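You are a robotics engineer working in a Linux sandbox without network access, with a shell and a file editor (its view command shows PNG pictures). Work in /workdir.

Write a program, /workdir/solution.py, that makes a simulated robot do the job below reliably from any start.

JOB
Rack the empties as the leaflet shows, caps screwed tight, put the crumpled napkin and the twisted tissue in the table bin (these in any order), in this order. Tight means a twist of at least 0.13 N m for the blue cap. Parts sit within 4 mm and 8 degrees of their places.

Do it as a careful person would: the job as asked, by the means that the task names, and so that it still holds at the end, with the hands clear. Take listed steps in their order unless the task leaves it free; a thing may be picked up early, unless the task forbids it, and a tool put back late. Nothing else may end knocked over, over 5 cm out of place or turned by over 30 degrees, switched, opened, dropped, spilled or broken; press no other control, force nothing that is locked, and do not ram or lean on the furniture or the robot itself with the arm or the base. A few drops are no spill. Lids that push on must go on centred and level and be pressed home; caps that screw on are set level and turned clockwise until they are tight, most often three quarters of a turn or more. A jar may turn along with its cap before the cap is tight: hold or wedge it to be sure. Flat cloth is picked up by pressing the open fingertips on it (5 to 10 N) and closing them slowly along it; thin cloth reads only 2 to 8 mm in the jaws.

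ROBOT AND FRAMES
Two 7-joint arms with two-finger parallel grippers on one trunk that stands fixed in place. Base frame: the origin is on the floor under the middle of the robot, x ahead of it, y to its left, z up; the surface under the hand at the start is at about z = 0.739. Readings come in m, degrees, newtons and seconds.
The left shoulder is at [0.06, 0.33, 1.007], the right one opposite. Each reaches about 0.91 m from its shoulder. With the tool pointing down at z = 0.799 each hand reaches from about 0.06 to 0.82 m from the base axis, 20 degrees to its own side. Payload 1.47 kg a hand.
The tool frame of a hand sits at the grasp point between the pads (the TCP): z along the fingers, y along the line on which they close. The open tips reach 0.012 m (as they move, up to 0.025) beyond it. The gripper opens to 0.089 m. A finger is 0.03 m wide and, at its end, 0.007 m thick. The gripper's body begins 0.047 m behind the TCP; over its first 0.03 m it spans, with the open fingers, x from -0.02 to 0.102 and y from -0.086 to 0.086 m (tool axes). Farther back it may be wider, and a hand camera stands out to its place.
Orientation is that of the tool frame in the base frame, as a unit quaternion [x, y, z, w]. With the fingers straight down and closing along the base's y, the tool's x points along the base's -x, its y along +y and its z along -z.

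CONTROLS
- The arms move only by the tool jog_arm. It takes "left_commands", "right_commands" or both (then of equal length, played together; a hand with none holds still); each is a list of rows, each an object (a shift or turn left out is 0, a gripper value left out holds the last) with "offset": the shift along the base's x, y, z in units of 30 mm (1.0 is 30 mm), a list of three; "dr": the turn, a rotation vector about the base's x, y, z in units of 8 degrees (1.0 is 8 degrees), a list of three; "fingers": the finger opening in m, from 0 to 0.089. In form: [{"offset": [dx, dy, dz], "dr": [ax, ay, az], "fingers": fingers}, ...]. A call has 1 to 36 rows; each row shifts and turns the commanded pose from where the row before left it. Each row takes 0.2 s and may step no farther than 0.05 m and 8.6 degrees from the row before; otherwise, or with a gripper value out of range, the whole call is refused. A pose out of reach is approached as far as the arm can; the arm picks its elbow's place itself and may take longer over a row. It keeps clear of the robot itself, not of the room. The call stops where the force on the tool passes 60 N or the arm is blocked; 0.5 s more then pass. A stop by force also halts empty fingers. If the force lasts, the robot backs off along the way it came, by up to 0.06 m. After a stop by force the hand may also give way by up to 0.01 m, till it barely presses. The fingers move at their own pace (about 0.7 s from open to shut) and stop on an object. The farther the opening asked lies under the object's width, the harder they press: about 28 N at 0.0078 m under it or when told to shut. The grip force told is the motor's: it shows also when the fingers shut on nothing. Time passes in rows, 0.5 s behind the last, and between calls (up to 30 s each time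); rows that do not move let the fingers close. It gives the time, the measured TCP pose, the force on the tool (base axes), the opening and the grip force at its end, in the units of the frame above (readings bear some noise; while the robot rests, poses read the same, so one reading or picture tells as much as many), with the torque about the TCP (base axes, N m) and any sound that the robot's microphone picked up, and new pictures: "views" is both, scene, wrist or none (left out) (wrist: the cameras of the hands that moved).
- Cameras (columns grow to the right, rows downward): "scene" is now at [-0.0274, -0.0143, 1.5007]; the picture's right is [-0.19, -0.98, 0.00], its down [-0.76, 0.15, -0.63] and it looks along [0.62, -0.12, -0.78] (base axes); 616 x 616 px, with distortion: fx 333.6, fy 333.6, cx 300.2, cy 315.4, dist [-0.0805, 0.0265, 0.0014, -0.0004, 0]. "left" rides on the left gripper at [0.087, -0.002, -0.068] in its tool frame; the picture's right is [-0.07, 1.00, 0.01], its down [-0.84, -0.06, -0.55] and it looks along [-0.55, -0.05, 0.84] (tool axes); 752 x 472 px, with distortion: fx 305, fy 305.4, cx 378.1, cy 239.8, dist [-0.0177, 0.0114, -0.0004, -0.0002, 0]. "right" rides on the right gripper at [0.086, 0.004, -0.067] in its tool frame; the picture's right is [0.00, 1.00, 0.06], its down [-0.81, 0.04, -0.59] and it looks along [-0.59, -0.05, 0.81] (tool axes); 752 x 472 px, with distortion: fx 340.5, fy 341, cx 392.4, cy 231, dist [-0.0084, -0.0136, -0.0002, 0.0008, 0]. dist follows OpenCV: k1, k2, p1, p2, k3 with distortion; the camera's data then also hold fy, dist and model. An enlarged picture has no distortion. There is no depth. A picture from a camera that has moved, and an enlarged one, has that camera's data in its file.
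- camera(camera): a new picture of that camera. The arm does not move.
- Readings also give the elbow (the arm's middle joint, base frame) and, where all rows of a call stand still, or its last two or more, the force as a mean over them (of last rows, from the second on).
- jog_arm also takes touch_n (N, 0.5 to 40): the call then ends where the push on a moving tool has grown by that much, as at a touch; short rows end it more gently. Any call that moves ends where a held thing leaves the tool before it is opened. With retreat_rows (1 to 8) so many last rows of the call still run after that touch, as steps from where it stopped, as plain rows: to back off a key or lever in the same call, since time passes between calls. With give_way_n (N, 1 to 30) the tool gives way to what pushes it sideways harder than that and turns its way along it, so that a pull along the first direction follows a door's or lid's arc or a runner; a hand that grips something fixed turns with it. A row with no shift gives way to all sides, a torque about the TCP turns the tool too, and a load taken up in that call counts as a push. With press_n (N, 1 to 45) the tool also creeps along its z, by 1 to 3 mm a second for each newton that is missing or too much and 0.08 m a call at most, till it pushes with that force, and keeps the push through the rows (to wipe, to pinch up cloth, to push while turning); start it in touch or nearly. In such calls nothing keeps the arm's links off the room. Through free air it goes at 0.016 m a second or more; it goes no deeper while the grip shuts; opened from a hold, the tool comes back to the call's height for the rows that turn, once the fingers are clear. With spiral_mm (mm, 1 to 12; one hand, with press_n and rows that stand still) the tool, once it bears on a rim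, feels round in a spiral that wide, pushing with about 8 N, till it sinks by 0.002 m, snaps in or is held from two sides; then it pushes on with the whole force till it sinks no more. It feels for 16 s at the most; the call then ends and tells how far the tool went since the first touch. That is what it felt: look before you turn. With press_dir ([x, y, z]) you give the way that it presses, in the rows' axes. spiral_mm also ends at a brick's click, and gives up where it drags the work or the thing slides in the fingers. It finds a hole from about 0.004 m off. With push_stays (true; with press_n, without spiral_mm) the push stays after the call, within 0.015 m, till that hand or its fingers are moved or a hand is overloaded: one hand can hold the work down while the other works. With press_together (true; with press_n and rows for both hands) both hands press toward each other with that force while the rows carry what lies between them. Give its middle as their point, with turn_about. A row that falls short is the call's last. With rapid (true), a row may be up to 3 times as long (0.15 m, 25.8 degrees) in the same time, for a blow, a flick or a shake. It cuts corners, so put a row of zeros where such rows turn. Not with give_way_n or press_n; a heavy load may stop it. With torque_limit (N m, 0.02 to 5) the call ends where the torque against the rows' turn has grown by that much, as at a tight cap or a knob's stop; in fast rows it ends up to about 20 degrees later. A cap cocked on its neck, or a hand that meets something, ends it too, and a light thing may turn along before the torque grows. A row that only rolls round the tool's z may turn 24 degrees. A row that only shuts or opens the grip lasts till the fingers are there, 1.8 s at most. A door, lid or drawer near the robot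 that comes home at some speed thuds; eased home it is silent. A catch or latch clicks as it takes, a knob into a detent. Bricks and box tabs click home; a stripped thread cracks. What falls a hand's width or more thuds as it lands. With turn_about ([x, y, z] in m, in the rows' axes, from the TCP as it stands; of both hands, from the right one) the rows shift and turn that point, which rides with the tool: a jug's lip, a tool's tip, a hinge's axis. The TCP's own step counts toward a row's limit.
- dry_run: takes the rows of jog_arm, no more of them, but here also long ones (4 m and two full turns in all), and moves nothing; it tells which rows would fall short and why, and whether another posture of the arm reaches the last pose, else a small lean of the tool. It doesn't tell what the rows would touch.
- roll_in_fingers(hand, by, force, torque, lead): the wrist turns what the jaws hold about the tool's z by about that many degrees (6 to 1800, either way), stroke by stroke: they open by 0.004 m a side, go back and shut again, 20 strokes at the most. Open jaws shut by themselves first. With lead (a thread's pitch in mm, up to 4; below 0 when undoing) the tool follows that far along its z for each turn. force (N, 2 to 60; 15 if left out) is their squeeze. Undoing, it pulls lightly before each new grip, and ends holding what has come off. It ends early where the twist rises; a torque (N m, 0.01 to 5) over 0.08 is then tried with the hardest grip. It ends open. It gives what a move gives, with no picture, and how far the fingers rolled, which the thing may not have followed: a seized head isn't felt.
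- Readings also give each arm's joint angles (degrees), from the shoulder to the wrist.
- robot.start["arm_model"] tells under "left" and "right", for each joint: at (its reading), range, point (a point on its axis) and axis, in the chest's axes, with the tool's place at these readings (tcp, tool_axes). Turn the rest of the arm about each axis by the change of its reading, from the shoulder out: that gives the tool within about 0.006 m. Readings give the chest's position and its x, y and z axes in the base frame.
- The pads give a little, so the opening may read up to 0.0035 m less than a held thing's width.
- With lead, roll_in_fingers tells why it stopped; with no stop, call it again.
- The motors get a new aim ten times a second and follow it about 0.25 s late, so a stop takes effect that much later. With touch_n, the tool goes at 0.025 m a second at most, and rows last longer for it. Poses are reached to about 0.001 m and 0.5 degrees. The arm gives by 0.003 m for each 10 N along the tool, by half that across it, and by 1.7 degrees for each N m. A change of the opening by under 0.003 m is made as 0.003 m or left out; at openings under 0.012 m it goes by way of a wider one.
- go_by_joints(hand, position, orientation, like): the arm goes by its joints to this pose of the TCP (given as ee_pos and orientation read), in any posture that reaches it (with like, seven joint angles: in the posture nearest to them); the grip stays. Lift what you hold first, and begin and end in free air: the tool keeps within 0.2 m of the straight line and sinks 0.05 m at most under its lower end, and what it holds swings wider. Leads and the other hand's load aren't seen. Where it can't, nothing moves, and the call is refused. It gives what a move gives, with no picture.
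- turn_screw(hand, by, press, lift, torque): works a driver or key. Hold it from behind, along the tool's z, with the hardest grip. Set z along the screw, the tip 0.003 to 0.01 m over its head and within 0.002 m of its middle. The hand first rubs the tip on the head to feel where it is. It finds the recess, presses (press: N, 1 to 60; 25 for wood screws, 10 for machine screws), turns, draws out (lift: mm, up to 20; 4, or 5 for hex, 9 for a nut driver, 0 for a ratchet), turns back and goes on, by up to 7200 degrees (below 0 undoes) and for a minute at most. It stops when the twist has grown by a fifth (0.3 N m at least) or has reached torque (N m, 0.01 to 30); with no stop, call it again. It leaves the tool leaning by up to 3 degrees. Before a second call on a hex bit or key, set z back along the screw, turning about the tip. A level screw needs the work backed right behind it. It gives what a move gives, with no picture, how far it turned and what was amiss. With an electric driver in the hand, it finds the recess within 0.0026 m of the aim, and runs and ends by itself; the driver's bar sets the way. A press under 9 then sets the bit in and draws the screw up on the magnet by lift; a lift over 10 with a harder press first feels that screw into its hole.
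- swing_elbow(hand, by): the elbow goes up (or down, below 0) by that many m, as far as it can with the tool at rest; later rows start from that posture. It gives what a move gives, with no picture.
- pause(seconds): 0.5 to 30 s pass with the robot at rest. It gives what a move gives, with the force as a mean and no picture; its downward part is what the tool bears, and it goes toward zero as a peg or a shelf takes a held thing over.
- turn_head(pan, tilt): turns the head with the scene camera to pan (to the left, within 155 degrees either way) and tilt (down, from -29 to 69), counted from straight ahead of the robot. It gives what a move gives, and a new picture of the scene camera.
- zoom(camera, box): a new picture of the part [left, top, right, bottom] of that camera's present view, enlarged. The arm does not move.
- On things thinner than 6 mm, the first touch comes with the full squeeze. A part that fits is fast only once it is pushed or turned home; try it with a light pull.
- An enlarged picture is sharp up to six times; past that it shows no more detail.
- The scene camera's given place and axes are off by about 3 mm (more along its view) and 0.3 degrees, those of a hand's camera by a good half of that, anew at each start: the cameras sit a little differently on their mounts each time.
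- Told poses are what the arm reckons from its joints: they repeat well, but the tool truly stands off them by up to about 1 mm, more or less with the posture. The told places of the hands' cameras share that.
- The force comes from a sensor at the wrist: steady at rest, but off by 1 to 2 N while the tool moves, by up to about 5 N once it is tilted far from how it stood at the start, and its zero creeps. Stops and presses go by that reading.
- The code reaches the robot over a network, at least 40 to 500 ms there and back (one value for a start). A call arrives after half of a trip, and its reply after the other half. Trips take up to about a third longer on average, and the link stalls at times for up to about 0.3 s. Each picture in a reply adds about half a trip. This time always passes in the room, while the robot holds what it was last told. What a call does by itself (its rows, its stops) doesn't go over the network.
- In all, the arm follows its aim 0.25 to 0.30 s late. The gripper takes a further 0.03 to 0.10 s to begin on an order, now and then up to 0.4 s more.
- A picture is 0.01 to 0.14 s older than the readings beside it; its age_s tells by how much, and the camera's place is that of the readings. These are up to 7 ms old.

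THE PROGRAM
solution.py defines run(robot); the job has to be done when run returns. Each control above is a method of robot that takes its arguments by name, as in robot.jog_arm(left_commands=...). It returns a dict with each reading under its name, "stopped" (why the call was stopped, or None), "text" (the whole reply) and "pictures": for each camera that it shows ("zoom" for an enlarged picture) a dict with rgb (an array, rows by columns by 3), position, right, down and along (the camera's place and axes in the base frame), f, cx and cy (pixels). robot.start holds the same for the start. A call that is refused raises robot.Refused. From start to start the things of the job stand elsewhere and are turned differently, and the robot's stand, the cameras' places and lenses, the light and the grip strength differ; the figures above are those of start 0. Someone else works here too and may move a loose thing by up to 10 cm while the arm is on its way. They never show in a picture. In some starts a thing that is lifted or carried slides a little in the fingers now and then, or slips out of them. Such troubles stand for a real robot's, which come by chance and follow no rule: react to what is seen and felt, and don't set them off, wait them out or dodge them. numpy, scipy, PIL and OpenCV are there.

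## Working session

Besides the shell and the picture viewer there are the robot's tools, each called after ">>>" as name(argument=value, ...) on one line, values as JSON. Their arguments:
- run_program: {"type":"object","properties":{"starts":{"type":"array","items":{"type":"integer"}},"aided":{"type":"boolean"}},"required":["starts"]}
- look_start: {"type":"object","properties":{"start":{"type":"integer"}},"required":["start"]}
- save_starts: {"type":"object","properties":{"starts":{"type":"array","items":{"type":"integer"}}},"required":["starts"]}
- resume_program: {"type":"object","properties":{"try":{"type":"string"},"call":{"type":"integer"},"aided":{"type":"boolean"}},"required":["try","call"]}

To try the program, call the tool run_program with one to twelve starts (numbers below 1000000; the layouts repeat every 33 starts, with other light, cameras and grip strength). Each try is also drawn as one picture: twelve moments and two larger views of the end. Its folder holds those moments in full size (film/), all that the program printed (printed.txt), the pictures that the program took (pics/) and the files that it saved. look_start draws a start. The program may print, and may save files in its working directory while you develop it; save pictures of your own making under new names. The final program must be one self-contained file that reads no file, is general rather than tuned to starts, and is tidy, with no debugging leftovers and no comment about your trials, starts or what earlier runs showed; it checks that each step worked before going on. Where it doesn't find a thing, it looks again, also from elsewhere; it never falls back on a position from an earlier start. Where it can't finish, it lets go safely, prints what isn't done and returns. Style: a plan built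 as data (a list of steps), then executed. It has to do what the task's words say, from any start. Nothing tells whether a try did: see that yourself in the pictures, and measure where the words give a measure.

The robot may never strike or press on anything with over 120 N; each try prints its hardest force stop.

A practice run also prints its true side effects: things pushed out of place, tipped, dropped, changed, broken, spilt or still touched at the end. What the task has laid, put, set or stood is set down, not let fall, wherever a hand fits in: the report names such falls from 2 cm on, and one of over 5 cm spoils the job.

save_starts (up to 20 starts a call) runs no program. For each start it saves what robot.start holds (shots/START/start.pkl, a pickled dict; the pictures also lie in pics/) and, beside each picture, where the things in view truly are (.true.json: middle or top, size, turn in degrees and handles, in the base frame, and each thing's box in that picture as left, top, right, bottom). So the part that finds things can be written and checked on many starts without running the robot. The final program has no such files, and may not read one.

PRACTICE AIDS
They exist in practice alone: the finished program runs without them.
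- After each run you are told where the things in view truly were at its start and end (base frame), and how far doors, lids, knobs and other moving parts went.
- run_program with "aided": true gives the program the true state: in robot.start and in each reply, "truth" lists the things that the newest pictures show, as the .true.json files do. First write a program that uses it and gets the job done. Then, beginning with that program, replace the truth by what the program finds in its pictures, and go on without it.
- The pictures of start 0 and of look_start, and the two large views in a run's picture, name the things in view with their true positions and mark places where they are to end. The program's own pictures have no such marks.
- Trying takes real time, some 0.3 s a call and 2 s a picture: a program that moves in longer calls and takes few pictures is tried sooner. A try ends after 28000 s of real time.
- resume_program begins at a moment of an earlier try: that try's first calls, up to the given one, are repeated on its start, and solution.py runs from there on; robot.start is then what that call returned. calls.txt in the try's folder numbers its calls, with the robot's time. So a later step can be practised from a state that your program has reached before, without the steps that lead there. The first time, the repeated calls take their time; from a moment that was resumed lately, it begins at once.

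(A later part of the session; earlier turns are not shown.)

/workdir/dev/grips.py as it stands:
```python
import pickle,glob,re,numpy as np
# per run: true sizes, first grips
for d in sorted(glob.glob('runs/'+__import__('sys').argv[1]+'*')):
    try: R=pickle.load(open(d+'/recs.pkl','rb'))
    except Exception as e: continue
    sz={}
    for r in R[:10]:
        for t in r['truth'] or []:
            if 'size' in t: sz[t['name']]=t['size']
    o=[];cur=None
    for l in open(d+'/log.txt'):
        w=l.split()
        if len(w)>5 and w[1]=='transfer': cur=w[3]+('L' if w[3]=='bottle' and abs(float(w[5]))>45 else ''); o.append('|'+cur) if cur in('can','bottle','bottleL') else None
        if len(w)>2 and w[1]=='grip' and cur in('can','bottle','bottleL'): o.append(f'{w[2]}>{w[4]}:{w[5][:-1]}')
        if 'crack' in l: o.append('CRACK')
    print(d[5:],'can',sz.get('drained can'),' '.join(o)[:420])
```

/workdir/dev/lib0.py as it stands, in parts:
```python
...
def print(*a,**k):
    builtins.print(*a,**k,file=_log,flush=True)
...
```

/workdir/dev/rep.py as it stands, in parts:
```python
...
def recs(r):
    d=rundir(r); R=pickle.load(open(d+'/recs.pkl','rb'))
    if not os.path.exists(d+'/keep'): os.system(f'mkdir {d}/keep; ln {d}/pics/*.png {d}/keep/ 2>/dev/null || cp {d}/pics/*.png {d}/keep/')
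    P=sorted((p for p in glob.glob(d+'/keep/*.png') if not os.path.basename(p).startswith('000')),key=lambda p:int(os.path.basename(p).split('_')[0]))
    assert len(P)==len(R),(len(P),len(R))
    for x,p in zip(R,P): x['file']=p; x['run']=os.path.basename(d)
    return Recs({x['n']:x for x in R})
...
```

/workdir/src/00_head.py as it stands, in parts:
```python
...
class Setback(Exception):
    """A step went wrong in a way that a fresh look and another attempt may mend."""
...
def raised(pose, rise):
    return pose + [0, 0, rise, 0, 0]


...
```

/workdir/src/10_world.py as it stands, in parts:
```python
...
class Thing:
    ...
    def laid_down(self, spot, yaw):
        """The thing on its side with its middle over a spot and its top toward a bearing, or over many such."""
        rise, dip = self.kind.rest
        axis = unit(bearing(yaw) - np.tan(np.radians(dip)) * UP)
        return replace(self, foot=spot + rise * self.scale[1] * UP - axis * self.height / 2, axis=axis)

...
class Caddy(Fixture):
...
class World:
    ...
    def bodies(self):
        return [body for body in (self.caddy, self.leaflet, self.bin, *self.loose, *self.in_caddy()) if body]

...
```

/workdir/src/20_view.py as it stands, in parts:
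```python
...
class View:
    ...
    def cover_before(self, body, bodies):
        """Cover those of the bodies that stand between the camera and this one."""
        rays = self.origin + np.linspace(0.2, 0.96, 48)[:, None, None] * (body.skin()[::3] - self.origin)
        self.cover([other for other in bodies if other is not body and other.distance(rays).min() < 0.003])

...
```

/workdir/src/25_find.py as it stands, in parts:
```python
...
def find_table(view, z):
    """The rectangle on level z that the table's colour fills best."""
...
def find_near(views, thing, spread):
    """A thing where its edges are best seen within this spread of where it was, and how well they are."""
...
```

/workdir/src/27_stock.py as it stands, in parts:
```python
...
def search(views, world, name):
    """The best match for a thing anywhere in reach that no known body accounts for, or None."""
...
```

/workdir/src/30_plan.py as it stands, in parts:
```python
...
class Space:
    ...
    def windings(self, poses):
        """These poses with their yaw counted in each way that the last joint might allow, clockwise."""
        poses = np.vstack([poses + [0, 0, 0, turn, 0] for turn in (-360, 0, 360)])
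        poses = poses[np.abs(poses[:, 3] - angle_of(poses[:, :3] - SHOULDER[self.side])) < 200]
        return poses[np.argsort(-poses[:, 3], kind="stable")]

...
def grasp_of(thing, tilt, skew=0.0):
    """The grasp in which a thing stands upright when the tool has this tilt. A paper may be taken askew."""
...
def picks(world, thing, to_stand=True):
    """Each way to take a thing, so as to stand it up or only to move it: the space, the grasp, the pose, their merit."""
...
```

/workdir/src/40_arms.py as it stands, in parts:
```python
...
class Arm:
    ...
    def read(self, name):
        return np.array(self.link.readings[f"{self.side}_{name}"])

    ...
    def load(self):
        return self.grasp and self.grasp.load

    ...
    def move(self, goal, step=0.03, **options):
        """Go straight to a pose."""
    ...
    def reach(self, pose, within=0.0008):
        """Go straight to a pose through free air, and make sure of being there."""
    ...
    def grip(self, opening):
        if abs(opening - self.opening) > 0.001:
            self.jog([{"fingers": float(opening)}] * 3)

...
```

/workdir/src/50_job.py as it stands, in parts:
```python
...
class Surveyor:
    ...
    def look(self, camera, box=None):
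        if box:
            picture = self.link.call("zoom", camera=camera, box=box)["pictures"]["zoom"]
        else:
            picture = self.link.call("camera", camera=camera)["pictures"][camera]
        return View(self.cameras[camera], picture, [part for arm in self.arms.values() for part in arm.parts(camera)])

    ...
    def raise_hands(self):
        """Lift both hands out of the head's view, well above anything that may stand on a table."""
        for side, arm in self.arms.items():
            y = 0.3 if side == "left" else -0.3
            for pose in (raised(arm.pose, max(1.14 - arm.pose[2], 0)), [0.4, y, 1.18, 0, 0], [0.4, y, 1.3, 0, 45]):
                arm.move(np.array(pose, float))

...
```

```bash
cd /workdir
ls runs/036_start34/pics | grep png | awk -F_ '$1>=284 && $1<=575' | grep -v -E "scene|zoom" | tr '\n' ' '; cat dev/m.py; sed -n 1,200p dev/rep.py | head -60
```

```text
311_right.png 322_left.png 324_left.png 354_left.png 356_right.png 363_left.png 365_left.png 390_left.png 393_left.png 396_left.png 400_left.png 407_right.png 410_right.png 413_right.png 416_right.png 423_left.png 425_right.png 432_left.png 435_left.png 464_left.png 466_right.png 473_left.png 477_left.png 503_left.png 506_left.png 509_left.png 512_left.png 519_right.png 522_right.png 526_right.png 529_right.png 536_left.png 538_right.png 546_left.png 550_left.png 554_left.png 565_left.png 566_left.png 571_left.png #!/usr/bin/env python3
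# montage: m.py out cols width files...
import sys,cv2,numpy as np,os
out,cols,w=sys.argv[1],int(sys.argv[2]),int(sys.argv[3]); fs=sys.argv[4:]
ims=[]
for f in fs:
    im=cv2.imread(f); im=cv2.resize(im,(w,int(im.shape[0]*w/im.shape[1])),interpolation=cv2.INTER_AREA if im.shape[1]>w else cv2.INTER_CUBIC)
    cv2.putText(im,os.path.basename(f)[:-4],(3,14),0,0.45,(0,255,255),1); ims.append(im)
rows=[]
for i in range(0,len(ims),cols):
    r=ims[i:i+cols]; h=max(x.shape[0] for x in r)
    r=[np.pad(x,((0,h-x.shape[0]),(0,0),(0,0))) for x in r]+[np.zeros((h,w,3),np.uint8)]*(cols-len(r))
    rows.append(np.hstack(r))
cv2.imwrite(out,np.vstack(rows))
from vis import *
import pickle,glob,os
from dataclasses import replace
from hooks import NAMES,mm,ps
def rundir(r): return sorted(glob.glob(f'/workdir/runs/{r}*'),key=len)[0]
class Recs(dict):
    def __missing__(s,n): return s[max(k for k in s if k<=n)]
import functools
@functools.lru_cache(None)
def recs(r):
    d=rundir(r); R=pickle.load(open(d+'/recs.pkl','rb'))
    if not os.path.exists(d+'/keep'): os.system(f'mkdir {d}/keep; ln {d}/pics/*.png {d}/keep/ 2>/dev/null || cp {d}/pics/*.png {d}/keep/')
    P=sorted((p for p in glob.glob(d+'/keep/*.png') if not os.path.basename(p).startswith('000')),key=lambda p:int(os.path.basename(p).split('_')[0]))
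    assert len(P)==len(R),(len(P),len(R))
    for x,p in zip(R,P): x['file']=p; x['run']=os.path.basename(d)
    return Recs({x['n']:x for x in R})
T=lambda t:t and S.Thing(S.KINDS[t[0]],*t[1:])
def arms_of(x):
    link=type('L',(),{})(); link.readings=x['readings']
    return {h:S.Arm(link,h) for h in S.SIDES}
def view(x,cam=None):
    p=dict(x['pic']); p['rgb']=cv2.imread(x['file'])[:,:,::-1]
    return S.View(cam or S.Camera(**x['camera']),p,[q for a in arms_of(x).values() for q in a.parts(x['cam'])])
def world(x):
    return S.World(S.Table(*x['table']),x['caddy'] and S.Caddy(*x['caddy']),x['leaflet'] and S.Leaflet(*x['leaflet']),T(x['bin']),[T(t) for t in x['loose']],[S.PLAN[i] for i in x['done']])
def true_thing(x,name,near,s=None):
    c=[t for t in x['truth'] or [] if t['name'] in NAMES[name] and 'centre' in t]
    t=min(c,key=lambda t:np.linalg.norm(np.array(t['centre'])-near),default=None)
    if not t or np.linalg.norm(np.array(t['centre'])-near)>.04: return None
    th=S.Thing(S.KINDS[name],np.zeros(3),S.UP,np.full(2,s or x['caddy'][2])); th.foot=np.array(t['centre'])-th.middle; th.t=t
    return th
def show(items,out='/workdir/out/a.png',cols=2,width=752):
    ims=[]
    for lab,im in items:
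        im=cv2.resize(im,(width,int(im.shape[0]*width/im.shape[1])),interpolation=cv2.INTER_AREA if im.shape[1]>width else cv2.INTER_LINEAR); cv2.putText(im,str(lab),(3,14),0,.5,(0,255,255)); ims.append(im)
    H=max(i.shape[0] for i in ims); ims=[np.pad(i,((0,H-i.shape[0]),(0,0),(0,0))) for i in ims]; ims+=[ims[0]*0]*(-len(ims)%cols)
    cv2.imwrite(out,np.vstack([np.hstack(ims[i:i+cols]) for i in range(0,len(ims),cols)]))
def crop(v,bodies,size=480,gam=.7,pad=25,dots=True):
    px=np.clip(np.vstack([v.project(b.skin()) for b in bodies]),0,v.size); c=(px.min(0)+px.max(0))/2; h=(px.max(0)-px.min(0)).max()/2+pad; k=size/2/h
    im=(255*(np.clip(np.exp(v.log)-6,0,255)/255)**gam).astype(np.uint8)[:,:,::-1].copy()
    im=cv2.warpAffine(im,np.array([[k,0,size/2-k*c[0]],[0,k,size/2-k*c[1]]]),(size,size),flags=cv2.INTER_CUBIC)
    for b,col in zip(bodies,((0,255,0),(255,0,255),(0,255,255))):
        if not dots: break
        if getattr(b,'kind',None) and not b.kind.rings: cv2.polylines(im,[cv2.convexHull(((v.project(b.skin())-c)*k+size/2).astype(np.int32))],True,col,1); continue
        p,n,sh,_=v.trace(b,0)
        for q in p[sh]: cv2.circle(im,tuple(np.round((q-c)*k+size/2).astype(int).tolist()),1,col,-1)
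    return im
if __name__=='__main__':
    R=recs(sys.argv[1]); items=[]
    for n in sys.argv[2:]:
        x=R[int(n)]; v=view(x); w=world(x); a=arms_of(x)
        items.append((n,draw(v,w.bodies()+[S.carried(T(l),*a[h].frame) for h,l in x['loads'].items() if l])))
    show(items,cols=2 if len(items)<5 else 3,width=752 if len(items)<5 else 600)
def survey_views(r,n):
    R=recs(r); ks=[k for k in R if k<=n][-8:]; xs=[R[k] for k in ks]; later=[x for k,x in R.items() if k>n]
    vs=[view(x) for x in xs]; return [v for v,x in zip(vs,xs) if x['zoom']]+[v for v,x in zip(vs,xs) if not x['zoom']][1:], world(xs[-1]), xs
```

```bash
cd /workdir; python3 dev/m.py out/a.png 2 600 runs/036_start34/pics/{322_left,324_left,477_left,506_left}.png
```

```text
(no output)
```

View /workdir/out/a.png

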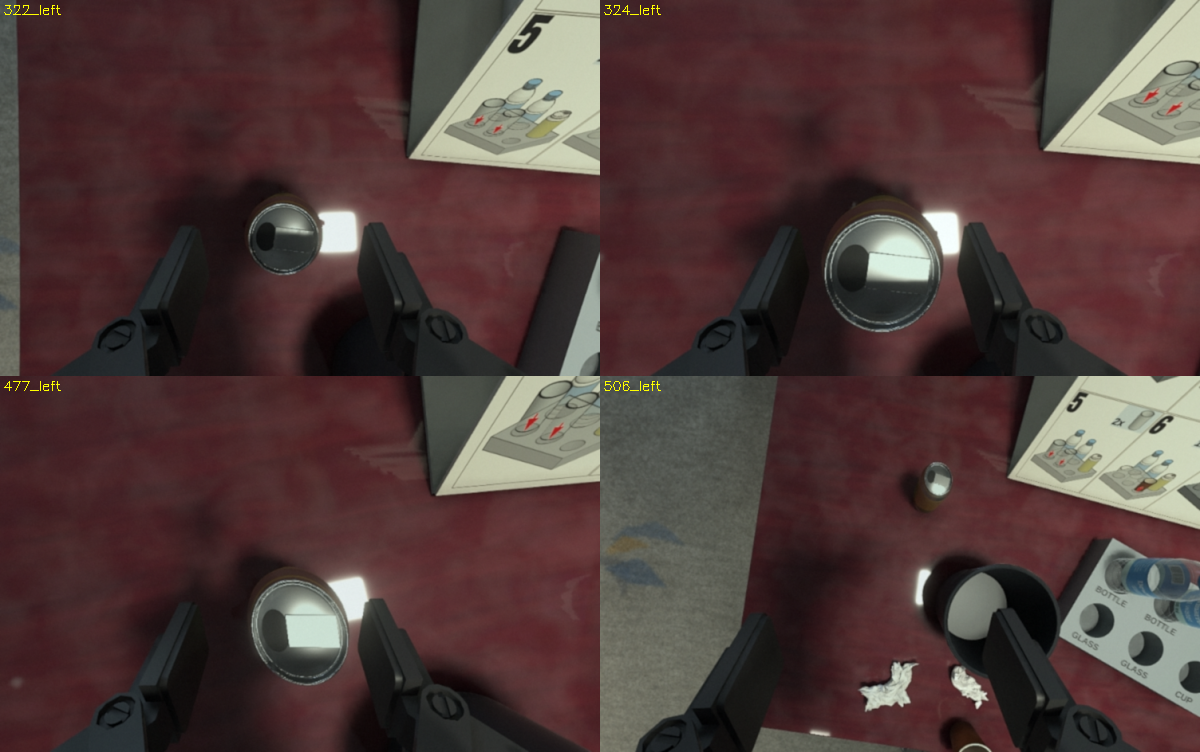

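```bash
cd /workdir; cat > dev/series.py <<'E'
import sys,glob,re
# force series while a can/bottle is held
for d in sorted(sum((glob.glob(f'/workdir/runs/{a}*') for a in sys.argv[2:]),[])):
    try: L=open(d+'/moves.txt').read().split('\n')
    except: continue
    kind=None; o=[]; cur=None
    for l in L:
        m=re.search(r'transfer (\w+) (\w+) tilt (\S+)',l)
        if m:
            kind=m[2]+('L' if m[2]=='bottle' and not -31<float(m[3])<50 else ''); cur=[m[1][0]+m[3][:-2]] if kind==sys.argv[1] else None
            if cur: o.append(cur)
        elif 'Done' in l: cur=None
        elif cur is not None:
            if m:=re.search(r' w (\S+) (\S+) q',l):
                if float(m[2])>.35 or len(cur)>1 and cur[-1]!='.': cur.append((f'{float(m[1])*1000:.1f}:' if len(cur)<2 else '')+(m[2] if float(m[2])>.35 else '.')+'!'*('left the' in l))
            elif m:=re.search(r' grip (\S+)',l): cur.append(f'<{m[1]}>')
    for c in o:
        if len(c)>1: print(d[-11:].replace('start',''),' '.join(c[:24]))
E
python3 dev/series.py can 018 019 021 022 024 036 | cut -c1-170; python3 dev/series.py bottleL 018 019 021 022 036 | cut -c1-170
```

```text
/018_0 r0 52.5:13.5 <47.1> 13.7 13.2 13.5 13.5 13.8 13.1 .
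019_34 l32 45.4:16.4 <45.1> .! .
019_34 l32 <45.0> .
019_34 l32 <45.0> .
019_34 l32 <45.0> .
019_35 r16 51.2:12.5 <46.5> 12.3 11.5 12.6 12.6 12.2 12.3 12.9 12.5 12.1 12.4 .
019_36 l16 55.0:15.9 <49.7> 15.6 15.9 15.9 16.2 16.9 16.2 16.0 16.5 .
019_36 l16 55.0:18.5 <49.7> 17.7 17.6 17.9 18.4 18.1 18.0 17.6 .
019_37 r0 51.9:16.4 <46.6> 15.5 15.9 15.6 15.8 15.8 15.8 15.8 16.1 15.6 .
019_39 r8 49.6:13.5 <44.1> 13.6 13.1 13.0 13.5 12.6 13.5 12.8 13.0 .
021_40 r0 49.7:3.6 <48.0> 4.4 3.9 3.9 3.7 3.7 4.2 4.0 4.6 4.0 4.3 4.3 .
021_41 r0 56.0:4.0 <54.6> 3.9 3.7 3.5 3.7 4.0 3.9 3.4 3.8 3.7 .
021_48 r0 55.6:10.6 <54.3> 3.3 4.1 3.7 3.9 3.7 4.0 3.7 3.4 .
022_42 l16 50.7:3.1 <49.3> . <54.7> 5.2 <48.6> 5.1 4.8 4.8 5.0 5.9 4.8 5.1 5.2 5.4 .
022_43 l75 50.5:3.4 <49.4> . <54.5> 6.0 <48.7> 5.4 5.7 5.0 5.3 5.8 5.6 .
022_43 r0 50.9:2.9 <49.4> . <54.9> 5.1 <48.7> 5.0 4.6 5.0 4.3 5.3 4.6 4.8 4.9 4.9 5.1 .
022_44 l65 <48.1> . <52.8> 4.2 <46.6> 3.5 3.8 4.3 4.2 3.2 3.9 3.4 3.3 3.5 3.9 3.3 2.6 3.3 4.3 .
022_44 r0 49.3:3.6 <48.1> 2.6 3.0 2.9 3.2 2.6 3.3 3.3 2.8 .
022_45 r75 56.0:2.1 <55.1> . <60.0> 3.2 <54.2> . <59.7> 5.0 <53.5> 4.8 4.8 4.5 4.4 4.8 4.6 4.9 4.8 4.7 5.3 5.2 .
022_45 r8 56.0:3.1 <55.1> . <60.0> 4.6 <54.4> 4.0 4.6 4.5 4.6 4.7 4.5 4.9 4.5 5.1 4.8 .
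024_42 r32 50.7:4.1 <49.3> 4.5 4.3 4.6 4.6 4.0 3.7 4.6 3.9 .
024_44 r24 49.5:3.0 <48.3> . <53.5> 4.4 <47.6> 5.1 5.1 5.2 4.7 4.9 4.9 4.6 5.1 4.5 4.9 .
024_49 r0 <51.4> . <55.1> .! <49.9> . <53.7> 2.7 <48.4> . <53.3> 3.0 <47.7> . <53.3> .
024_49 r-10 52.5:1.5 <51.4> . <56.5> 4.0 <50.3> 4.1 4.2 4.2 4.1 3.9 4.3 4.3 .
024_50 l16 49.3:4.1 <47.8> 3.8 4.1 4.4 4.0 3.7 4.3 4.3 3.8 4.2 4.3 4.1 4.4 3.8 4.3 3.8 .
024_50 r16 49.7:3.8 <47.8> 3.6 4.0 4.3 4.3 4.5 4.8 4.7 4.5 4.4 3.9 .
024_51 l40 48.4:3.9 <47.0> 3.7 3.9 3.9 4.5 3.8 3.8 3.3 4.0 3.6 3.3 4.4 3.7 4.1 .
024_51 r0 48.4:2.5 <47.0> . <52.4> 4.9 <46.3> 5.3 4.6 4.6 5.4 4.5 5.1 4.2 4.8 .
036_34 l32 <48.6> . <52.2> . <47.6> . <51.5> . <46.6> . <50.4> .
036_34 l32 <48.6> . <52.2> . <47.6> . <51.5> . <46.6> . <50.4> .
036_34 l32 <48.6> . <52.2> 0.4 <47.6> 0.5 . <51.5> .! <46.6> . <50.1> .
036_34 l32 <48.6> . <51.9> . <47.6> . <51.2> . <46.6> . <50.1> .
036_34 l48 49.0:1.1 <48.6> 1.2 0.6 0.9 1.0 1.0 1.2 1.2 0.5 0.7 0.9 1.1 1.2 1.0 0.7 0.9 0.8 0.7 0.7 .
036_34 r-10 49.0:1.3 <48.6> . 0.4 0.7 0.9 1.3 1.3 0.5 0.7 0.9 0.7 .
036_44 r24 49.5:4.0 <47.6> 3.7 4.0 3.9 4.1 4.6 4.1 4.3 4.3 .
036_46 r0 54.0:4.9 <52.3> 4.4 4.6 4.1 4.2 4.6 4.7 5.1 5.3 4.2 .
036_47 r8 50.9:4.1 <49.2> 4.3 4.7 4.6 4.8 4.5 4.8 4.4 4.3 .
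036_49 r0 52.5:4.2 <50.7> 4.4 4.4 4.5 4.2 4.0 4.3 4.3 4.1 4.7 .
036_52 r0 49.5:3.9 <48.2> 3.9 3.9 4.0 3.5 3.8 3.8 3.9 3.7 3.7 .
/018_0 r-55 52.5:4.4 <50.5> 4.6 3.9 3.9 4.3 3.6 4.0 4.1 4.4 4.0 3.8 3.4 3.9 .
018_35 r-55 52.5:5.6 <49.9> 5.8 6.0 5.9 6.2 6.0 2.3 2.7 2.3 2.7 2.3 2.7 2.2 1.9 2.6 2.7 2.7 2.7 2.8 2.7 2.6 2.8
/018_9 l-65 51.7:8.0 <48.6> 7.7 7.3 7.5 7.4 7.8 8.1 7.9 7.5 7.7 .
019_34 r-65 50.8:6.9 <48.4> 6.5 6.2 6.5 6.4 6.7 6.1 6.5 6.0 6.3 .
019_35 r-65 52.5:6.4 <49.8> 6.2 6.2 5.6 5.4 6.7 6.0 5.7 6.2 5.8 .
019_36 l-65 56.2:9.6 <53.3> 9.0 9.0 8.8 9.2 8.8 9.1 9.5 9.3 9.1 .
019_37 r-65 53.4:9.9 <50.0> 9.8 10.2 9.8 10.4 9.8 9.8 9.8 .
019_38 l-65 55.2:7.8 <52.4> 6.9 5.8 5.1 5.7 5.4 5.3 6.0 5.9 4.9 4.6 .
019_39 l-55 51.3:8.4 <47.4> 8.6 8.9 8.6 8.8 8.5 8.7 8.7 8.5 9.1 8.4 8.0 8.9 8.3 .
021_40 r65 51.1:2.8 <49.3> . <55.1> 6.6 <48.0> 6.9 6.4 6.6 6.7 6.3 7.2 6.8 6.4 6.2 6.5 .
021_41 r-65 57.2:2.2 <56.4> . <61.2> 3.5 <54.9> . <60.4> 4.0 <53.9> . <60.0> 6.7 <53.1> 6.9 6.8 6.9 7.2 6.5 6.6 6.2 5.8 7.2
021_48 r-65 57.3:3.5 <56.0> . <61.3> 5.1 <55.0> 5.1 4.7 5.1 4.7 5.0 5.0 4.9 4.1 5.0 4.8 4.6 .
022_42 l-65 51.9:2.1! <50.7> . <55.9> 6.4 <49.2> 6.8 7.1 6.2 6.4 6.2 6.6 6.3 6.4 6.0 6.4 6.6 6.6 6.7 .
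022_43 r-55 51.7:1.8 <50.8> . <55.7> 4.3 <49.3> . <55.3> 7.9 <48.5> 8.1 7.1 8.1 7.7 7.9 7.7 7.0 7.5 7.8 .
022_44 r-55 50.5:2.4 <49.7> . <54.5> 3.2 <48.3> . <54.0> 5.0 <47.2> 5.2 5.3 5.1 5.8 5.2 5.0 5.9 5.3 4.8 5.2 .
022_45 r-65 57.6:1.7 <56.6> . <61.6> 3.2 <55.0> . <60.8> 5.4 <53.9> 4.8 4.9 5.4 5.1 5.0 4.7 5.1 4.6 5.4 5.1 .
036_34 r-55 51.1:3.9 <50.2> 3.0 3.4 3.3 3.6 3.6 3.5 3.1 3.0 3.6 .
036_44 r-55 49.3:0.7! <49.2> 0.9 0.7 . <53.3> 2.0 <48.2> 1.9 2.0 1.8 1.5 2.1 1.1 1.4 1.1 1.8 1.4 1.2 1.4 .
036_46 r-65 54.7:3.9 <54.2> 3.6 3.9 3.4 3.3 3.4 3.3 3.4 3.8 .
036_47 r57 51.6:3.6 <50.8> .! .
036_47 r-55 52.1:4.3 <50.6> 4.4 4.6 4.4 4.5 4.4 4.5 4.6 4.8 4.5 3.6 .
036_49 r-65 53.6:2.7 <52.4> 3.1 2.8 2.5 2.2 2.7 3.1 2.7 3.1 2.2 .
036_52 r57 49.9:2.5 <49.8> 2.8 2.8 2.9 2.9 2.6 3.1 2.4 2.2 .
```

```bash
cd /workdir; cat > solution.py <<'F'
import numpy as np
def run(robot):
    s='left'; st={'r':robot.pause(seconds=0.5)}; p0=np.array(st['r'][s+'_ee_pos']); ev=[]
    def j(rows,**k):
        r=st['r']=robot.jog_arm(**{s+'_commands':rows},**k)
        ev.extend(['CRACK']*('crack' in r['text'])+(['LEFT' if 'left the' in r['stopped'] else 'STOP'] if r['stopped'] else [])); return r
    def t(r): return f"{r[s+'_grip_width']*1000:.1f}:{r[s+'_finger_force']}"
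    def z(to,step,**k):
        d=p0+[0,0,to/1000]-st['r'][s+'_ee_pos']; n=int(abs(d[2])*1000/step)+1
        return j([{'offset':(d/.03/n).tolist()}]*n,**k)
    def g(w): return j([{'fingers':w/1000}]*3)
    for w in (49.6,49.6,49.6,48.6,48.6,48.6,47.6,47.6,46.6,46.6,45.6,45.6):
        z(31,15); a=g(w); b=z(-12,3); c=z(10,15); z(-12,3,touch_n=3); g(55); d=g(50.6); g(58)
        print(w,f"{a[s+'_grip_width']*1000:.1f}",t(b),f"F{b[s+'_ft_force'][2]-a[s+'_ft_force'][2]:.0f}",t(c),'p',t(d),*ev); ev.clear()
F
```

```text
(no output)
```

>>> resume_program(try="036_start34", call=286)

```text
start 34: the program ran to its end; ended at 683 s after 97 calls; force stops 0; side effects: none; picture: runs/049_start34/film.png
truly, at the start (base frame, m): drained bottle middle [0.591, -0.487, 0.813], turned -122.0 degrees; drained bottle middle [0.442, -0.469, 0.755], turned 143.0 degrees; drained can middle [0.819, 0.201, 0.795], turned -18.0 degrees; used tumbler middle [0.594, -0.376, 0.773], turned 46.0 degrees; used tumbler middle [0.465, -0.612, 0.773], turned -8.0 degrees; paper cup middle [0.421, 0.142, 0.765], turned 53.0 degrees; blue cap middle [0.449, -0.325, 0.737], turned 175.0 degrees; blue cap middle [0.52, 0.083, 0.737], turned 163.0 degrees; crumpled napkin middle [0.506, 0.261, 0.744]; twisted tissue middle [0.51, 0.137, 0.742]; table bin middle [0.64, 0.123, 0.795], turned -85.0 degrees; clearing caddy middle [0.606, -0.155, 0.749], turned -121.0 degrees
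truly, at the end (base frame, m): drained bottle middle [0.69, -0.102, 0.819], turned -115.0 degrees; drained bottle middle [0.644, -0.177, 0.819], turned 173.0 degrees; drained can middle [0.787, 0.207, 0.795], turned -19.0 degrees; used tumbler middle [0.594, -0.376, 0.773], turned 46.0 degrees; used tumbler middle [0.465, -0.612, 0.773], turned -8.0 degrees; paper cup middle [0.421, 0.142, 0.765], turned 53.0 degrees; blue cap middle [0.69, -0.102, 0.898], turned 135.0 degrees; blue cap middle [0.644, -0.177, 0.898], turned 47.0 degrees; crumpled napkin middle [0.506, 0.261, 0.744]; twisted tissue middle [0.51, 0.137, 0.742]; table bin middle [0.64, 0.123, 0.795], turned -85.0 degrees; leaflet middle [0.892, -0.185, 0.873], turned -106.0 degrees; clearing caddy middle [0.606, -0.155, 0.749], turned -121.0 degrees
49.6 49.7 50.4:1.4 F3 50.4:1.7 p 50.4:0.9
49.6 49.7 50.0:1.7 F3 50.0:1.6 p 50.4:0.4
49.6 49.7 50.0:1.8 F3 50.0:1.6 p 51.1:0.0
48.6 47.9 49.7:4.5 F7 49.7:4.0 p 50.8:0.2 STOP
48.6 49.0 49.7:4.4 F8 49.7:3.9 p 50.4:0.5 STOP
48.6 48.2 49.7:4.6 F8 49.7:4.6 p 50.4:0.9 STOP
47.6 47.5 49.0:5.7 F9 48.2:5.0 p 50.4:0.1 STOP
47.6 47.2 49.0:5.0 F7 49.0:2.9 p 50.4:0.1 STOP
46.6 46.4 47.9:6.2 F9 47.5:4.6 p 50.0:0.0 STOP
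46.6 46.1 47.5:4.2 F7 47.5:3.2 p 50.4:0.1 STOP
45.6 45.4 46.1:2.5 F7 46.4:1.7 p 50.0:0.1 STOP
45.6 45.4 45.4:1.4 F2 45.7:1.1 p 50.4:0.0
```

```bash
cd /workdir; sed -i "s/elif t\[0\]=='r':/elif t[0] in 'rpq':/; s|rows=\[{'dr':\[0,0,float(t\[1:\])/8/n\]}\]\*n|a=float(t[1:])/8/n; rows=[{'dr':{'r':[0,0,a],'p':[-.174*a,-.985*a,0],'q':[a,0,0]}[t[0]]}]*n|; s|+f\" t{r\['clock'\]%100:.1f}\"||" dev/gx; dev/gx left "p13 z-5 48.6 55 48.6 55 48.6 55 47.6 55 49.6"; cat solution.py
```

```text
def run(robot):
    s='left'; o=[]
    for t in "p13 z-5 48.6 55 48.6 55 48.6 55 47.6 55 49.6".split():
        if t[0] in 'xyz':
            v=[0,0,0]; v['xyz'.index(t[0])]=float(t[1:])/30; rows=[{'offset':v}]
        elif t[0] in 'rpq':
            n=int(abs(float(t[1:]))/8)+1; a=float(t[1:])/8/n; rows=[{'dr':{'r':[0,0,a],'p':[-.174*a,-.985*a,0],'q':[a,0,0]}[t[0]]}]*n
        else:
            ws=[float(w)/1000 for w in t.split(',')]; rows=[{'fingers':w} for w in ws+ws[-1:]*2]
        r=robot.jog_arm(**{s+'_commands':rows})
        o.append(f"{t}>{r[s+'_grip_width']*1000:.1f}:{r[s+'_finger_force']}"+(' CRACK' if 'crack' in r['text'] else '')+(' LEFT' if r['stopped'] else ''))
    print(' | '.join(o))
```

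>>> resume_program(try="036_start34", call=286)

```text
start 34: the program ran to its end; ended at 534 s after 11 calls; force stops 0; side effects: clr can broken; picture: runs/050_start34/film.png
truly, at the start (base frame, m): drained bottle middle [0.591, -0.487, 0.813], turned -122.0 degrees; drained bottle middle [0.442, -0.469, 0.755], turned 143.0 degrees; drained can middle [0.819, 0.201, 0.795], turned -18.0 degrees; used tumbler middle [0.594, -0.376, 0.773], turned 46.0 degrees; used tumbler middle [0.465, -0.612, 0.773], turned -8.0 degrees; paper cup middle [0.421, 0.142, 0.765], turned 53.0 degrees; blue cap middle [0.449, -0.325, 0.737], turned 175.0 degrees; blue cap middle [0.52, 0.083, 0.737], turned 163.0 degrees; crumpled napkin middle [0.506, 0.261, 0.744]; twisted tissue middle [0.51, 0.137, 0.742]; table bin middle [0.64, 0.123, 0.795], turned -85.0 degrees; clearing caddy middle [0.606, -0.155, 0.749], turned -121.0 degrees
truly, at the end (base frame, m): drained bottle middle [0.69, -0.102, 0.819], turned -115.0 degrees; drained bottle middle [0.644, -0.177, 0.819], turned 173.0 degrees; drained can middle [0.819, 0.201, 0.795], turned -18.0 degrees; used tumbler middle [0.594, -0.376, 0.773], turned 46.0 degrees; used tumbler middle [0.465, -0.612, 0.773], turned -8.0 degrees; paper cup middle [0.421, 0.142, 0.765], turned 53.0 degrees; blue cap middle [0.69, -0.102, 0.898], turned 135.0 degrees; blue cap middle [0.644, -0.177, 0.898], turned 47.0 degrees; crumpled napkin middle [0.506, 0.261, 0.744]; twisted tissue middle [0.51, 0.137, 0.742]; table bin middle [0.64, 0.123, 0.795], turned -85.0 degrees; leaflet middle [0.892, -0.185, 0.873], turned -106.0 degrees; clearing caddy middle [0.606, -0.155, 0.749], turned -121.0 degrees
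p13>68.8:0.0 | z-5>68.8:0.1 | 48.6>48.2:0.1 CRACK LEFT | 55>54.4:0.0 | 48.6>48.2:0.2 | 55>54.4:0.1 | 48.6>48.2:0.0 | 55>54.4:0.0 | 47.6>47.5:0.1 | 55>54.4:0.1 | 49.6>49.7:0.1
```

```bash
cd /workdir; cat > solution.py <<'F'
def run(robot):
    s='left'
    def t(r): return f"{r[s+'_grip_width']*1000:.1f}:{r[s+'_finger_force']}"+(' CRACK' if 'crack' in r['text'] else '')+(' LEFT' if r['stopped'] else '')
    def g(w): return robot.jog_arm(left_commands=[{'fingers':w/1000}]*3)
    g(55)
    r=robot.roll_in_fingers(hand=s,by=-6,force=3,lead=-1)
    print(t(r),r['clock'],r[s+'_ee_pos'],[l for l in r['text'].split('\n') if not l.startswith(('left_','right_','clock','chest','head'))])
    print([t(g(w)) for w in (55,50.6,55,49.6)])
F
```

```text
(no output)
```

>>> resume_program(try="036_start34", call=286)

```text
start 34: the program ran to its end; ended at 530 s after 6 calls; force stops 0; side effects: clr can broken; picture: runs/051_start34/film.png
truly, at the start (base frame, m): drained bottle middle [0.591, -0.487, 0.813], turned -122.0 degrees; drained bottle middle [0.442, -0.469, 0.755], turned 143.0 degrees; drained can middle [0.819, 0.201, 0.795], turned -18.0 degrees; used tumbler middle [0.594, -0.376, 0.773], turned 46.0 degrees; used tumbler middle [0.465, -0.612, 0.773], turned -8.0 degrees; paper cup middle [0.421, 0.142, 0.765], turned 53.0 degrees; blue cap middle [0.449, -0.325, 0.737], turned 175.0 degrees; blue cap middle [0.52, 0.083, 0.737], turned 163.0 degrees; crumpled napkin middle [0.506, 0.261, 0.744]; twisted tissue middle [0.51, 0.137, 0.742]; table bin middle [0.64, 0.123, 0.795], turned -85.0 degrees; clearing caddy middle [0.606, -0.155, 0.749], turned -121.0 degrees
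truly, at the end (base frame, m): drained bottle middle [0.69, -0.102, 0.819], turned -115.0 degrees; drained bottle middle [0.644, -0.177, 0.819], turned 173.0 degrees; drained can middle [0.818, 0.196, 0.795], turned -13.0 degrees; used tumbler middle [0.594, -0.376, 0.773], turned 46.0 degrees; used tumbler middle [0.465, -0.612, 0.773], turned -8.0 degrees; paper cup middle [0.421, 0.142, 0.765], turned 53.0 degrees; blue cap middle [0.69, -0.102, 0.898], turned 135.0 degrees; blue cap middle [0.644, -0.177, 0.898], turned 47.0 degrees; crumpled napkin middle [0.506, 0.261, 0.744]; twisted tissue middle [0.51, 0.137, 0.742]; table bin middle [0.64, 0.123, 0.795], turned -85.0 degrees; leaflet middle [0.892, -0.185, 0.873], turned -106.0 degrees; clearing caddy middle [0.606, -0.155, 0.749], turned -121.0 degrees
37.4:0.0 CRACK 524.6 [0.8119, 0.2017, 0.8566] ['heard: crack', 'fingers rolled: -6.0', 'strokes: 1']
['54.4:0.0', '50.4:0.1', '54.4:0.1', '49.7:0.1']
```

```bash
cd /workdir
cat dev/wrap.py; python3 - <<'E'
import pickle
R=pickle.load(open('/workdir/runs/036_start34/recs.pkl','rb'))
for t in R[0]['truth']: 
    if t['name'] in('drained bottle','leaflet','clearing caddy','table bin','twisted tissue'): print({k:v for k,v in t.items() if k!='box'})
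print([t['name'] for t in R[0]['truth']]); print(R[20]['loose'][2:4], R[20]['leaflet'])
E
sed -n 1,208p src/25_find.py
```

```text
# ===== practice logging (not part of the final program) =====
import sys as _sys
_sys.path.insert(0, '/workdir/dev')
import hooks as _hooks
run = _hooks.install(globals())
{'name': 'drained bottle', 'centre': [0.591, -0.487, 0.813], 'size': [0.054, 0.054, 0.167], 'yaw': -122.0, 'tilt': 0, 'foot_top_z': [0.73, 0.897]}
{'name': 'drained bottle', 'centre': [0.442, -0.469, 0.755], 'size': [0.054, 0.054, 0.167], 'yaw': 143.0, 'tilt': 92, 'foot_top_z': [0.719, 0.791]}
{'name': 'twisted tissue', 'centre': [0.51, 0.137, 0.742], 'corners': [[0.539, 0.151, 0.744], [0.524, 0.16, 0.744], [0.484, 0.121, 0.744], [0.503, 0.113, 0.738]], 'top_z': 0.756}
['drained bottle', 'drained bottle', 'drained can', 'used tumbler', 'used tumbler', 'paper cup', 'blue cap', 'blue cap', 'crumpled napkin', 'twisted tissue']
[('bottle', array([ 0.5923039 , -0.48615813,  0.72862381]), array([0., 0., 1.]), array([0.97054241, 0.97054242])), ('bottle', array([ 0.38634115, -0.52932246,  0.75638264]), array([ 0.68703875,  0.72578219, -0.0348995 ]), array([0.97054242, 0.97054242]))] (array([ 0.79559185, -0.15631518,  0.73157283]), np.float64(-16.001318434318424), np.float64(1.0789664630870937))
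# ---------------------------------------------------------------------------------------------
# Finding things in pictures
# ---------------------------------------------------------------------------------------------

FINE = (0.004, 0.002, 0.001)        # how far an edge is sought in the rounds of a fit


def best_run(values):
    """Start, end and sum of the stretch with the largest sum."""
    total = np.concatenate([[0.0], np.cumsum(values)])
    end = int(np.argmax(total - np.minimum.accumulate(total)))
    start = int(np.argmin(total[:end + 1]))
    return start, end, total[end] - total[start]


def wood_tint(view, points):
    """The table's tint, from points of which many lie on it."""
    cells, shown = view.cells(view.project(points))
    tints = view.tint[cells][shown]
    wood = np.median(tints[tints[:, 0] > np.median(tints[:, 0])], axis=0)
    return np.median(tints[np.abs(tints - wood).max(-1) < 0.15], axis=0)


def find_table(view, z):
    """The rectangle on level z that the table's colour fills best."""
    ahead = angle_of(view.axes[2])
    steps = np.arange(-1.0, 1.0, 0.01)
    middle = 0.7 * bearing(ahead) + z * UP

    def plan(yaw):
        return middle + steps[:, None, None] * bearing(yaw) + steps[None, :, None] * bearing(yaw + 90)

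    wood = wood_tint(view, plan(ahead)[75:110, 60:140])
    gain = (np.abs(view.tint - wood).max(axis=-1) < 0.3 * wood[0]) - 0.3
    best = None
    for yaw in ahead + np.arange(-40.0, 40.0, 0.5):
        where, shown = view.cells(view.project(plan(yaw)))
        cells = gain[where] * shown
        rows = (75, 120)
        for _ in range(3):
            *cols, _ = best_run(cells[rows[0]:rows[1]].sum(0))
            *rows, total = best_run(cells[:, cols[0]:cols[1]].sum(1))
        if best is None or total > best[0]:
            best = total, yaw, (np.array([rows, cols]) - 100.5) * 0.01
    _, yaw, ends = best
    ends[1, 0] = max(ends[1, 0], ends[1, 1] - Table.WIDTH)
    centre = middle + ends[0].mean() * bearing(yaw) + ends[1].mean() * bearing(yaw + 90)
    return Table(centre, yaw, (ends[:, 1] - ends[:, 0]) / 2)


def find_fixture(views, shape, places, yaws, scales):
    """The pale fixture that best matches the pictures, fitted to their edges, and how well it does."""
    pale, rest = shape(np.zeros(3), 0.0).patches()
    inside = shape(np.zeros(3), np.median(yaws)).point(pale.mean(0))
    places = places[np.argsort(-colour_share(views, "pale", places[:, None] + inside))[:1500]]
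    found = []
    for scale in scales:
        poses = shape(np.repeat(places, len(yaws), axis=0), np.tile(yaws, len(places)), scale)
        best = np.argmax(colour_share(views, "pale", poses.point(pale))
                         - colour_share(views, "pale", poses.point(rest)))
        fit = snap(lambda f: shape(f[:3], *f[3:]), [*poses.place[best], poses.yaw[best], scale],
                   [0.02, 0.02, 0.005, 5, 0.04], views, (0.025, 0.015, 0.008, 0.004))
        found.append((edge_share(views, fit, 0.004)[0], fit))
    return max(found, key=lambda pair: pair[0])[::-1]


def align_cameras(views, caddy, doubt, reaches):
    """Fit the caddy and the cameras' mounts together, and return the caddy."""
    cameras = list({id(view.camera): view.camera for view in views}.values())

    def build(figures):
        for camera, mount in zip(cameras, figures[5:].reshape(-1, 6)):
            camera.mount = mount
        return Caddy(figures[:3], *figures[3:5])

    return snap(build, np.concatenate([caddy.place, [caddy.yaw, caddy.scale], *(c.mount for c in cameras)]),
                np.concatenate([doubt, *(c.doubt for c in cameras)]), views, reaches)


def disc(radius):
    """The middle of a level disc, and six points round it."""
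    return np.vstack([np.zeros(3), radius * bearing(np.arange(0.0, 360.0, 60.0))])


def likeness(views, thing):
    """How well the colours of a thing, in one pose or many, agree with the pictures."""
    def share(height, points, colour):
        return colour_share(views, colour, thing.at(height * thing.scale[0])[..., None, :] + points)

    shares = [share(height, disc(radius), colour) for height, radius, colour in thing.kind.patches]
    height, _, colour = thing.kind.patches[0]
    around = share(height, disc(thing.profile[1].max() + 0.012)[1:], colour)
    return np.maximum(shares[0] - 0.6 * around, 0) * np.mean(np.add(shares, 0.3), axis=0)


def shifted(thing, figures):
    """A thing moved by x and y and turned on the table, by one set of these figures or many."""
    axis = Rotation.from_rotvec(figures[..., 2:3] * UP, degrees=True).apply(thing.axis)
    return replace(thing, foot=thing.middle + figures[..., :3] * [1, 1, 0] - axis * thing.height / 2, axis=axis)


def refit(views, thing, reaches, growth=1e-6):
    """The thing moved along the table, turned if it lies and grown if it may, till it meets the pictures' edges."""
    return snap(lambda figures: replace(shifted(thing, figures), scale=thing.scale + figures[3:]),
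                np.zeros(5), [0.01, 0.01, 6.0, growth, growth], views, reaches)


def find_near(views, thing, spread):
    """A thing where its edges are best seen within this spread of where it was, and how well they are."""
    steps = np.arange(-spread, spread + 0.001, 0.002)
    turns = range(-90, 90, 10) if thing.kind.name == "cap" else (-4, 0, 4)
    moves = np.array(list(product(steps, steps, turns if thing.toppled else [0])))
    best = moves[plainest(views, shifted(thing, moves), 0.001)]
    thing = refit(views, shifted(thing, best), FINE[1:])
    return thing, edge_share(views, thing, 0.0005)[0]


def find_thing(views, kind, scale, places, lying=False):
    """The pose at one of these places of the table in which a thing best matches the pictures, and how well."""
    thing = Thing(kind, places, UP, scale)
    first, radius, colour = kind.patches[0]
    rise = kind.rest[0] * scale[1] if lying else first * scale[0]
    share = colour_share(views, colour, places[:, None] + rise * UP + disc(radius / 2)[[0, 1, 3, 5]])
    places = places[np.argsort(-share)[:250 if lying else 4000]]
    if lying:
        thing = thing.laid_down(np.repeat(places, 72, axis=0), np.tile(np.arange(0.0, 360.0, 5.0), len(places)))
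    else:
        thing.foot, thing.axis = places, np.tile(UP, (len(places), 1))
    colours = likeness(views, thing)
    keep = np.argsort(-colours)[:1200 if lying else 600]
    thing.foot, thing.axis = thing.foot[keep], thing.axis[keep]
    slack, growth = (0.006, 0.05) if kind.name == "bin" else (0.003, 1e-6)
    best = np.argmax(np.sqrt(colours[keep]) * edge_share(views, thing, slack)[0])
    thing.foot, thing.axis = thing.foot[best], thing.axis[best]
    thing = refit(views, thing, (2 * slack, slack, 0.002), growth)
    if lying:
        ways_round = [find_near(views, shifted(thing, np.array([0.0, 0.0, turn])), 0.02)[0] for turn in (0, 180)]
        thing = max(thing, *ways_round, key=partial(match, views))
    return thing, match(views, thing)


def match(views, thing):
    return float(np.sqrt(likeness(views, thing)) * edge_share(views, thing, 0.0015)[0])


def find_paper(views, plan, step):
    """The largest lump on this grid of table points that could be a wad of paper, or None."""
    white = colour_share(views, "crumpled", plan[..., None, :] + 0.012 * UP) > 0.55
    lumps, count = ndimage.label(ndimage.binary_opening(white), np.ones((3, 3)))
    rim = np.ones_like(white)
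    rim[1:-1, 1:-1] = False
    paper, largest = None, 0.0004
    for label in set(range(1, count + 1)) - set(lumps[rim]):
        spots = plan[lumps == label]
        area = len(spots) * step ** 2
        axis = np.linalg.svd(spots - spots.mean(0), full_matrices=False)[2][0]
        frame = np.array([axis, np.cross(UP, axis)])
        low, high = np.percentile((spots - spots.mean(0)) @ frame.T, [1, 99], axis=0)
        length, width = high - low + step
        if largest < area < 0.004 and length < 0.13 and width < 0.065:
            foot = spots.mean(0) + (low[0] - step / 2) * axis + PAPER_MIDDLE * UP
            paper, largest = Thing(KINDS["paper"], foot, axis, np.array([length, np.clip(width / 2, .014, .022)])), area
    return paper


def find_close(view, thing, spread, lenience=0.0):
    """A thing as one picture from close by shows it, within this spread of where it should be; or None."""
    if thing.kind.name == "paper":
        spine = thing.at(np.linspace(0.3, 0.7, 9)[:, None] * thing.height)
        return thing if colour_share([view], "other", spine) + 3 * lenience > 0.5 else None
    found, share = find_near([view], thing, spread)
    return found if share + lenience > (0.35 if thing.toppled else 0.48) else None


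def is_mouth_up(view, cap):
    """Whether a cap shows a bright rim round a darker inside."""
    spokes = cap.radius(0) * bearing(ALL_ROUND)
    rim, inside = (view.log[..., 1][view.cells(view.project(cap.at(cap.height) + np.multiply.outer(parts, spokes)))[0]]
                   for parts in ((0.85, 0.93), (0.6, 0.7)))
    return np.percentile(rim.max(0) - inside.mean(0), 30) > 0.10


def follow_caddy(views, caddy, reaches):
    """The caddy moved along the table till it meets the pictures' edges, and how well the part that is seen does."""
    caddy = snap(lambda f: Caddy(caddy.place + [f[0], f[1], 0], caddy.yaw + f[2], caddy.scale),
                 np.zeros(3), [0.01, 0.01, 3.0], views, reaches)
    share, seen = edge_share(views, caddy, 0.0015)
    return caddy, share + 0.05 / (seen + 0.1)


def find_load(view, load, place, axes):
    """A load as it has swung, and perhaps slid, between the pads."""
    ways = np.array([np.cross([0, 1, 0], UP @ axes), [0, 1, 0], -UP @ axes])     # out, across and down
    pads = np.array([0, 0, 0.012])

    def build(figures):
        turn = Rotation.from_rotvec(figures[..., 3:] @ ways[:2], degrees=True)
        foot = pads + turn.apply(load.foot - pads) + figures[..., :3] @ ways
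        return carried(replace(load, foot=foot, axis=turn.apply(load.axis)), place, axes)

    slides = np.array(list(product(range(-8, 9, 2), [0], range(-36, 40, 3), [0], range(-15, 16, 3)))) / [1e3, 1, 1e3, 1, 1]
    slides = slides[slides[:, 2] < -(load.at(load.height) - 2 * pads) @ ways[2]]
    stayed = snap(build, np.zeros(5), [0.0004, 0.0003, 0.001, 1.0, 1.0], [view], FINE)
    slid = snap(build, slides[plainest([view], build(slides), 0.001)], [0.002, 0.0003, 0.002, 2.0, 2.0], [view], FINE)
    gain = edge_share([view], slid, 0.0007)[0] - edge_share([view], stayed, 0.0007)[0]
    return as_load(slid if gain > 0.12 else stayed, place, axes)
```

```bash
cd /workdir; cat > dev/exp/grips.py <<'E'

import builtins
RECIPE={'can':[('w',1.8)]*4+[('c',2.5)]*3,'neck':[('c',3.8)]*5+[('c',2.0)]*5,'lying':[('c',5.8)]*5+[('c',4.0)]*5}
def run(robot):
    job=Job(robot); w=job.world; job.raise_hands(); v=job.look('scene'); T=job.link.readings['truth']
    N={'drained bottle':'bottle','drained can':'can','used tumbler':'glass','paper cup':'cup','blue cap':'cap'}
    can=[t for t in T if t['name']=='drained can'][0]; z=can['foot_top_z'][0]
    w.table=find_table(v,z)
    c=[t for t in T if t['name']=='clearing caddy'][0]; s=max(c['size'])/.27
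    w.caddy=Caddy(np.array([*c['centre'][:2],z]),c['yaw']+90,s)
    for t in T:
        if 'centre' not in t: continue
        spot=np.array([*t['centre'][:2],z])
        if t['name']=='table bin': w.bin=Thing(KINDS['bin'],spot,UP,np.full(2,1.05))
        if t['name'] in N:
            th=Thing(KINDS[N[t['name']]],spot,UP,np.full(2,s))
            w.loose.append(th.laid_down(spot,t['yaw']-92) if t['tilt']>45 else th)
    out=open('out.txt','w')
    for th in [t for t in w.loose if t.kind.name in('can','bottle')]:
        key='can' if th.kind.name=='can' else 'lying' if th.toppled else 'neck'
        if key not in RECIPE: continue
        o=[]
        try:
            sp,g,pick,_=max(picks(w,th),key=lambda p:p[3]); arm=job.arms[sp.side]; o.append(f'{key} {sp.side[0]}{g.tilt:.0f} {g.width*1000:.1f}')
            def aim(spread):
                nonlocal g,pick
                vw=job.look(arm.side); vw.cover_before(th,w.bodies())
                f,_=find_near([vw],th,spread); th.foot,th.axis=f.foot,f.axis
                t=min((t for t in job.link.readings['truth'] if N.get(t['name'])==th.kind.name),key=lambda t:gap(t['centre'],th.middle))
                th.foot=th.foot+(t['centre']-th.middle)*[1,1,0]
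                if not th.toppled and t['tilt']>10: raise Setback('fell')
                g=grasp_of(th,g.tilt); ps=sp.windings(g.poses); pick=ps[np.argmin(np.abs(ps[:,3]-pick[3]))]
            job.go(arm,raised(pick,g.rise),g.opening)
            for _ in range(3 if th.toppled else 1): aim(.01); arm.reach(raised(pick,g.rise),.002)
            def ev(): 
                r=job.link.readings; return 'C'*('crack' in r['text'])+'L'*('left the' in (r['stopped'] or ''))
            for mode,d in RECIPE[key]:
                if mode=='w':
                    arm.reach(raised(pick,.035),.002); aim(.006); arm.reach(raised(pick,.035),.0012); arm.grip(g.width-d/1000); arm.move(pick,.003,touch_n=14)
                else:
                    arm.move(pick,.006); arm.grip(g.width-d/1000)
                a=f'{mode}{(g.width-arm.opening)*1000:.1f}:{arm.read("finger_force")}'+ev()
                arm.move(raised(pick,.05)); a+=f'/{arm.read("finger_force")}'+ev()
                arm.move(raised(pick,.001),.008); a+=ev(); o.append(a)
                arm.grip(g.opening)
                if 'C' in a: break
            arm.reach(raised(pick,g.rise),.004)
        except (Setback,ValueError) as e:
            o.append(str(e)[:30])
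        builtins.print(*o,file=out,flush=True)
E
cat src/*.py dev/exp/grips.py > solution.py; python3 -m py_compile solution.py; rm -rf __pycache__
```

```text
(no output)
```

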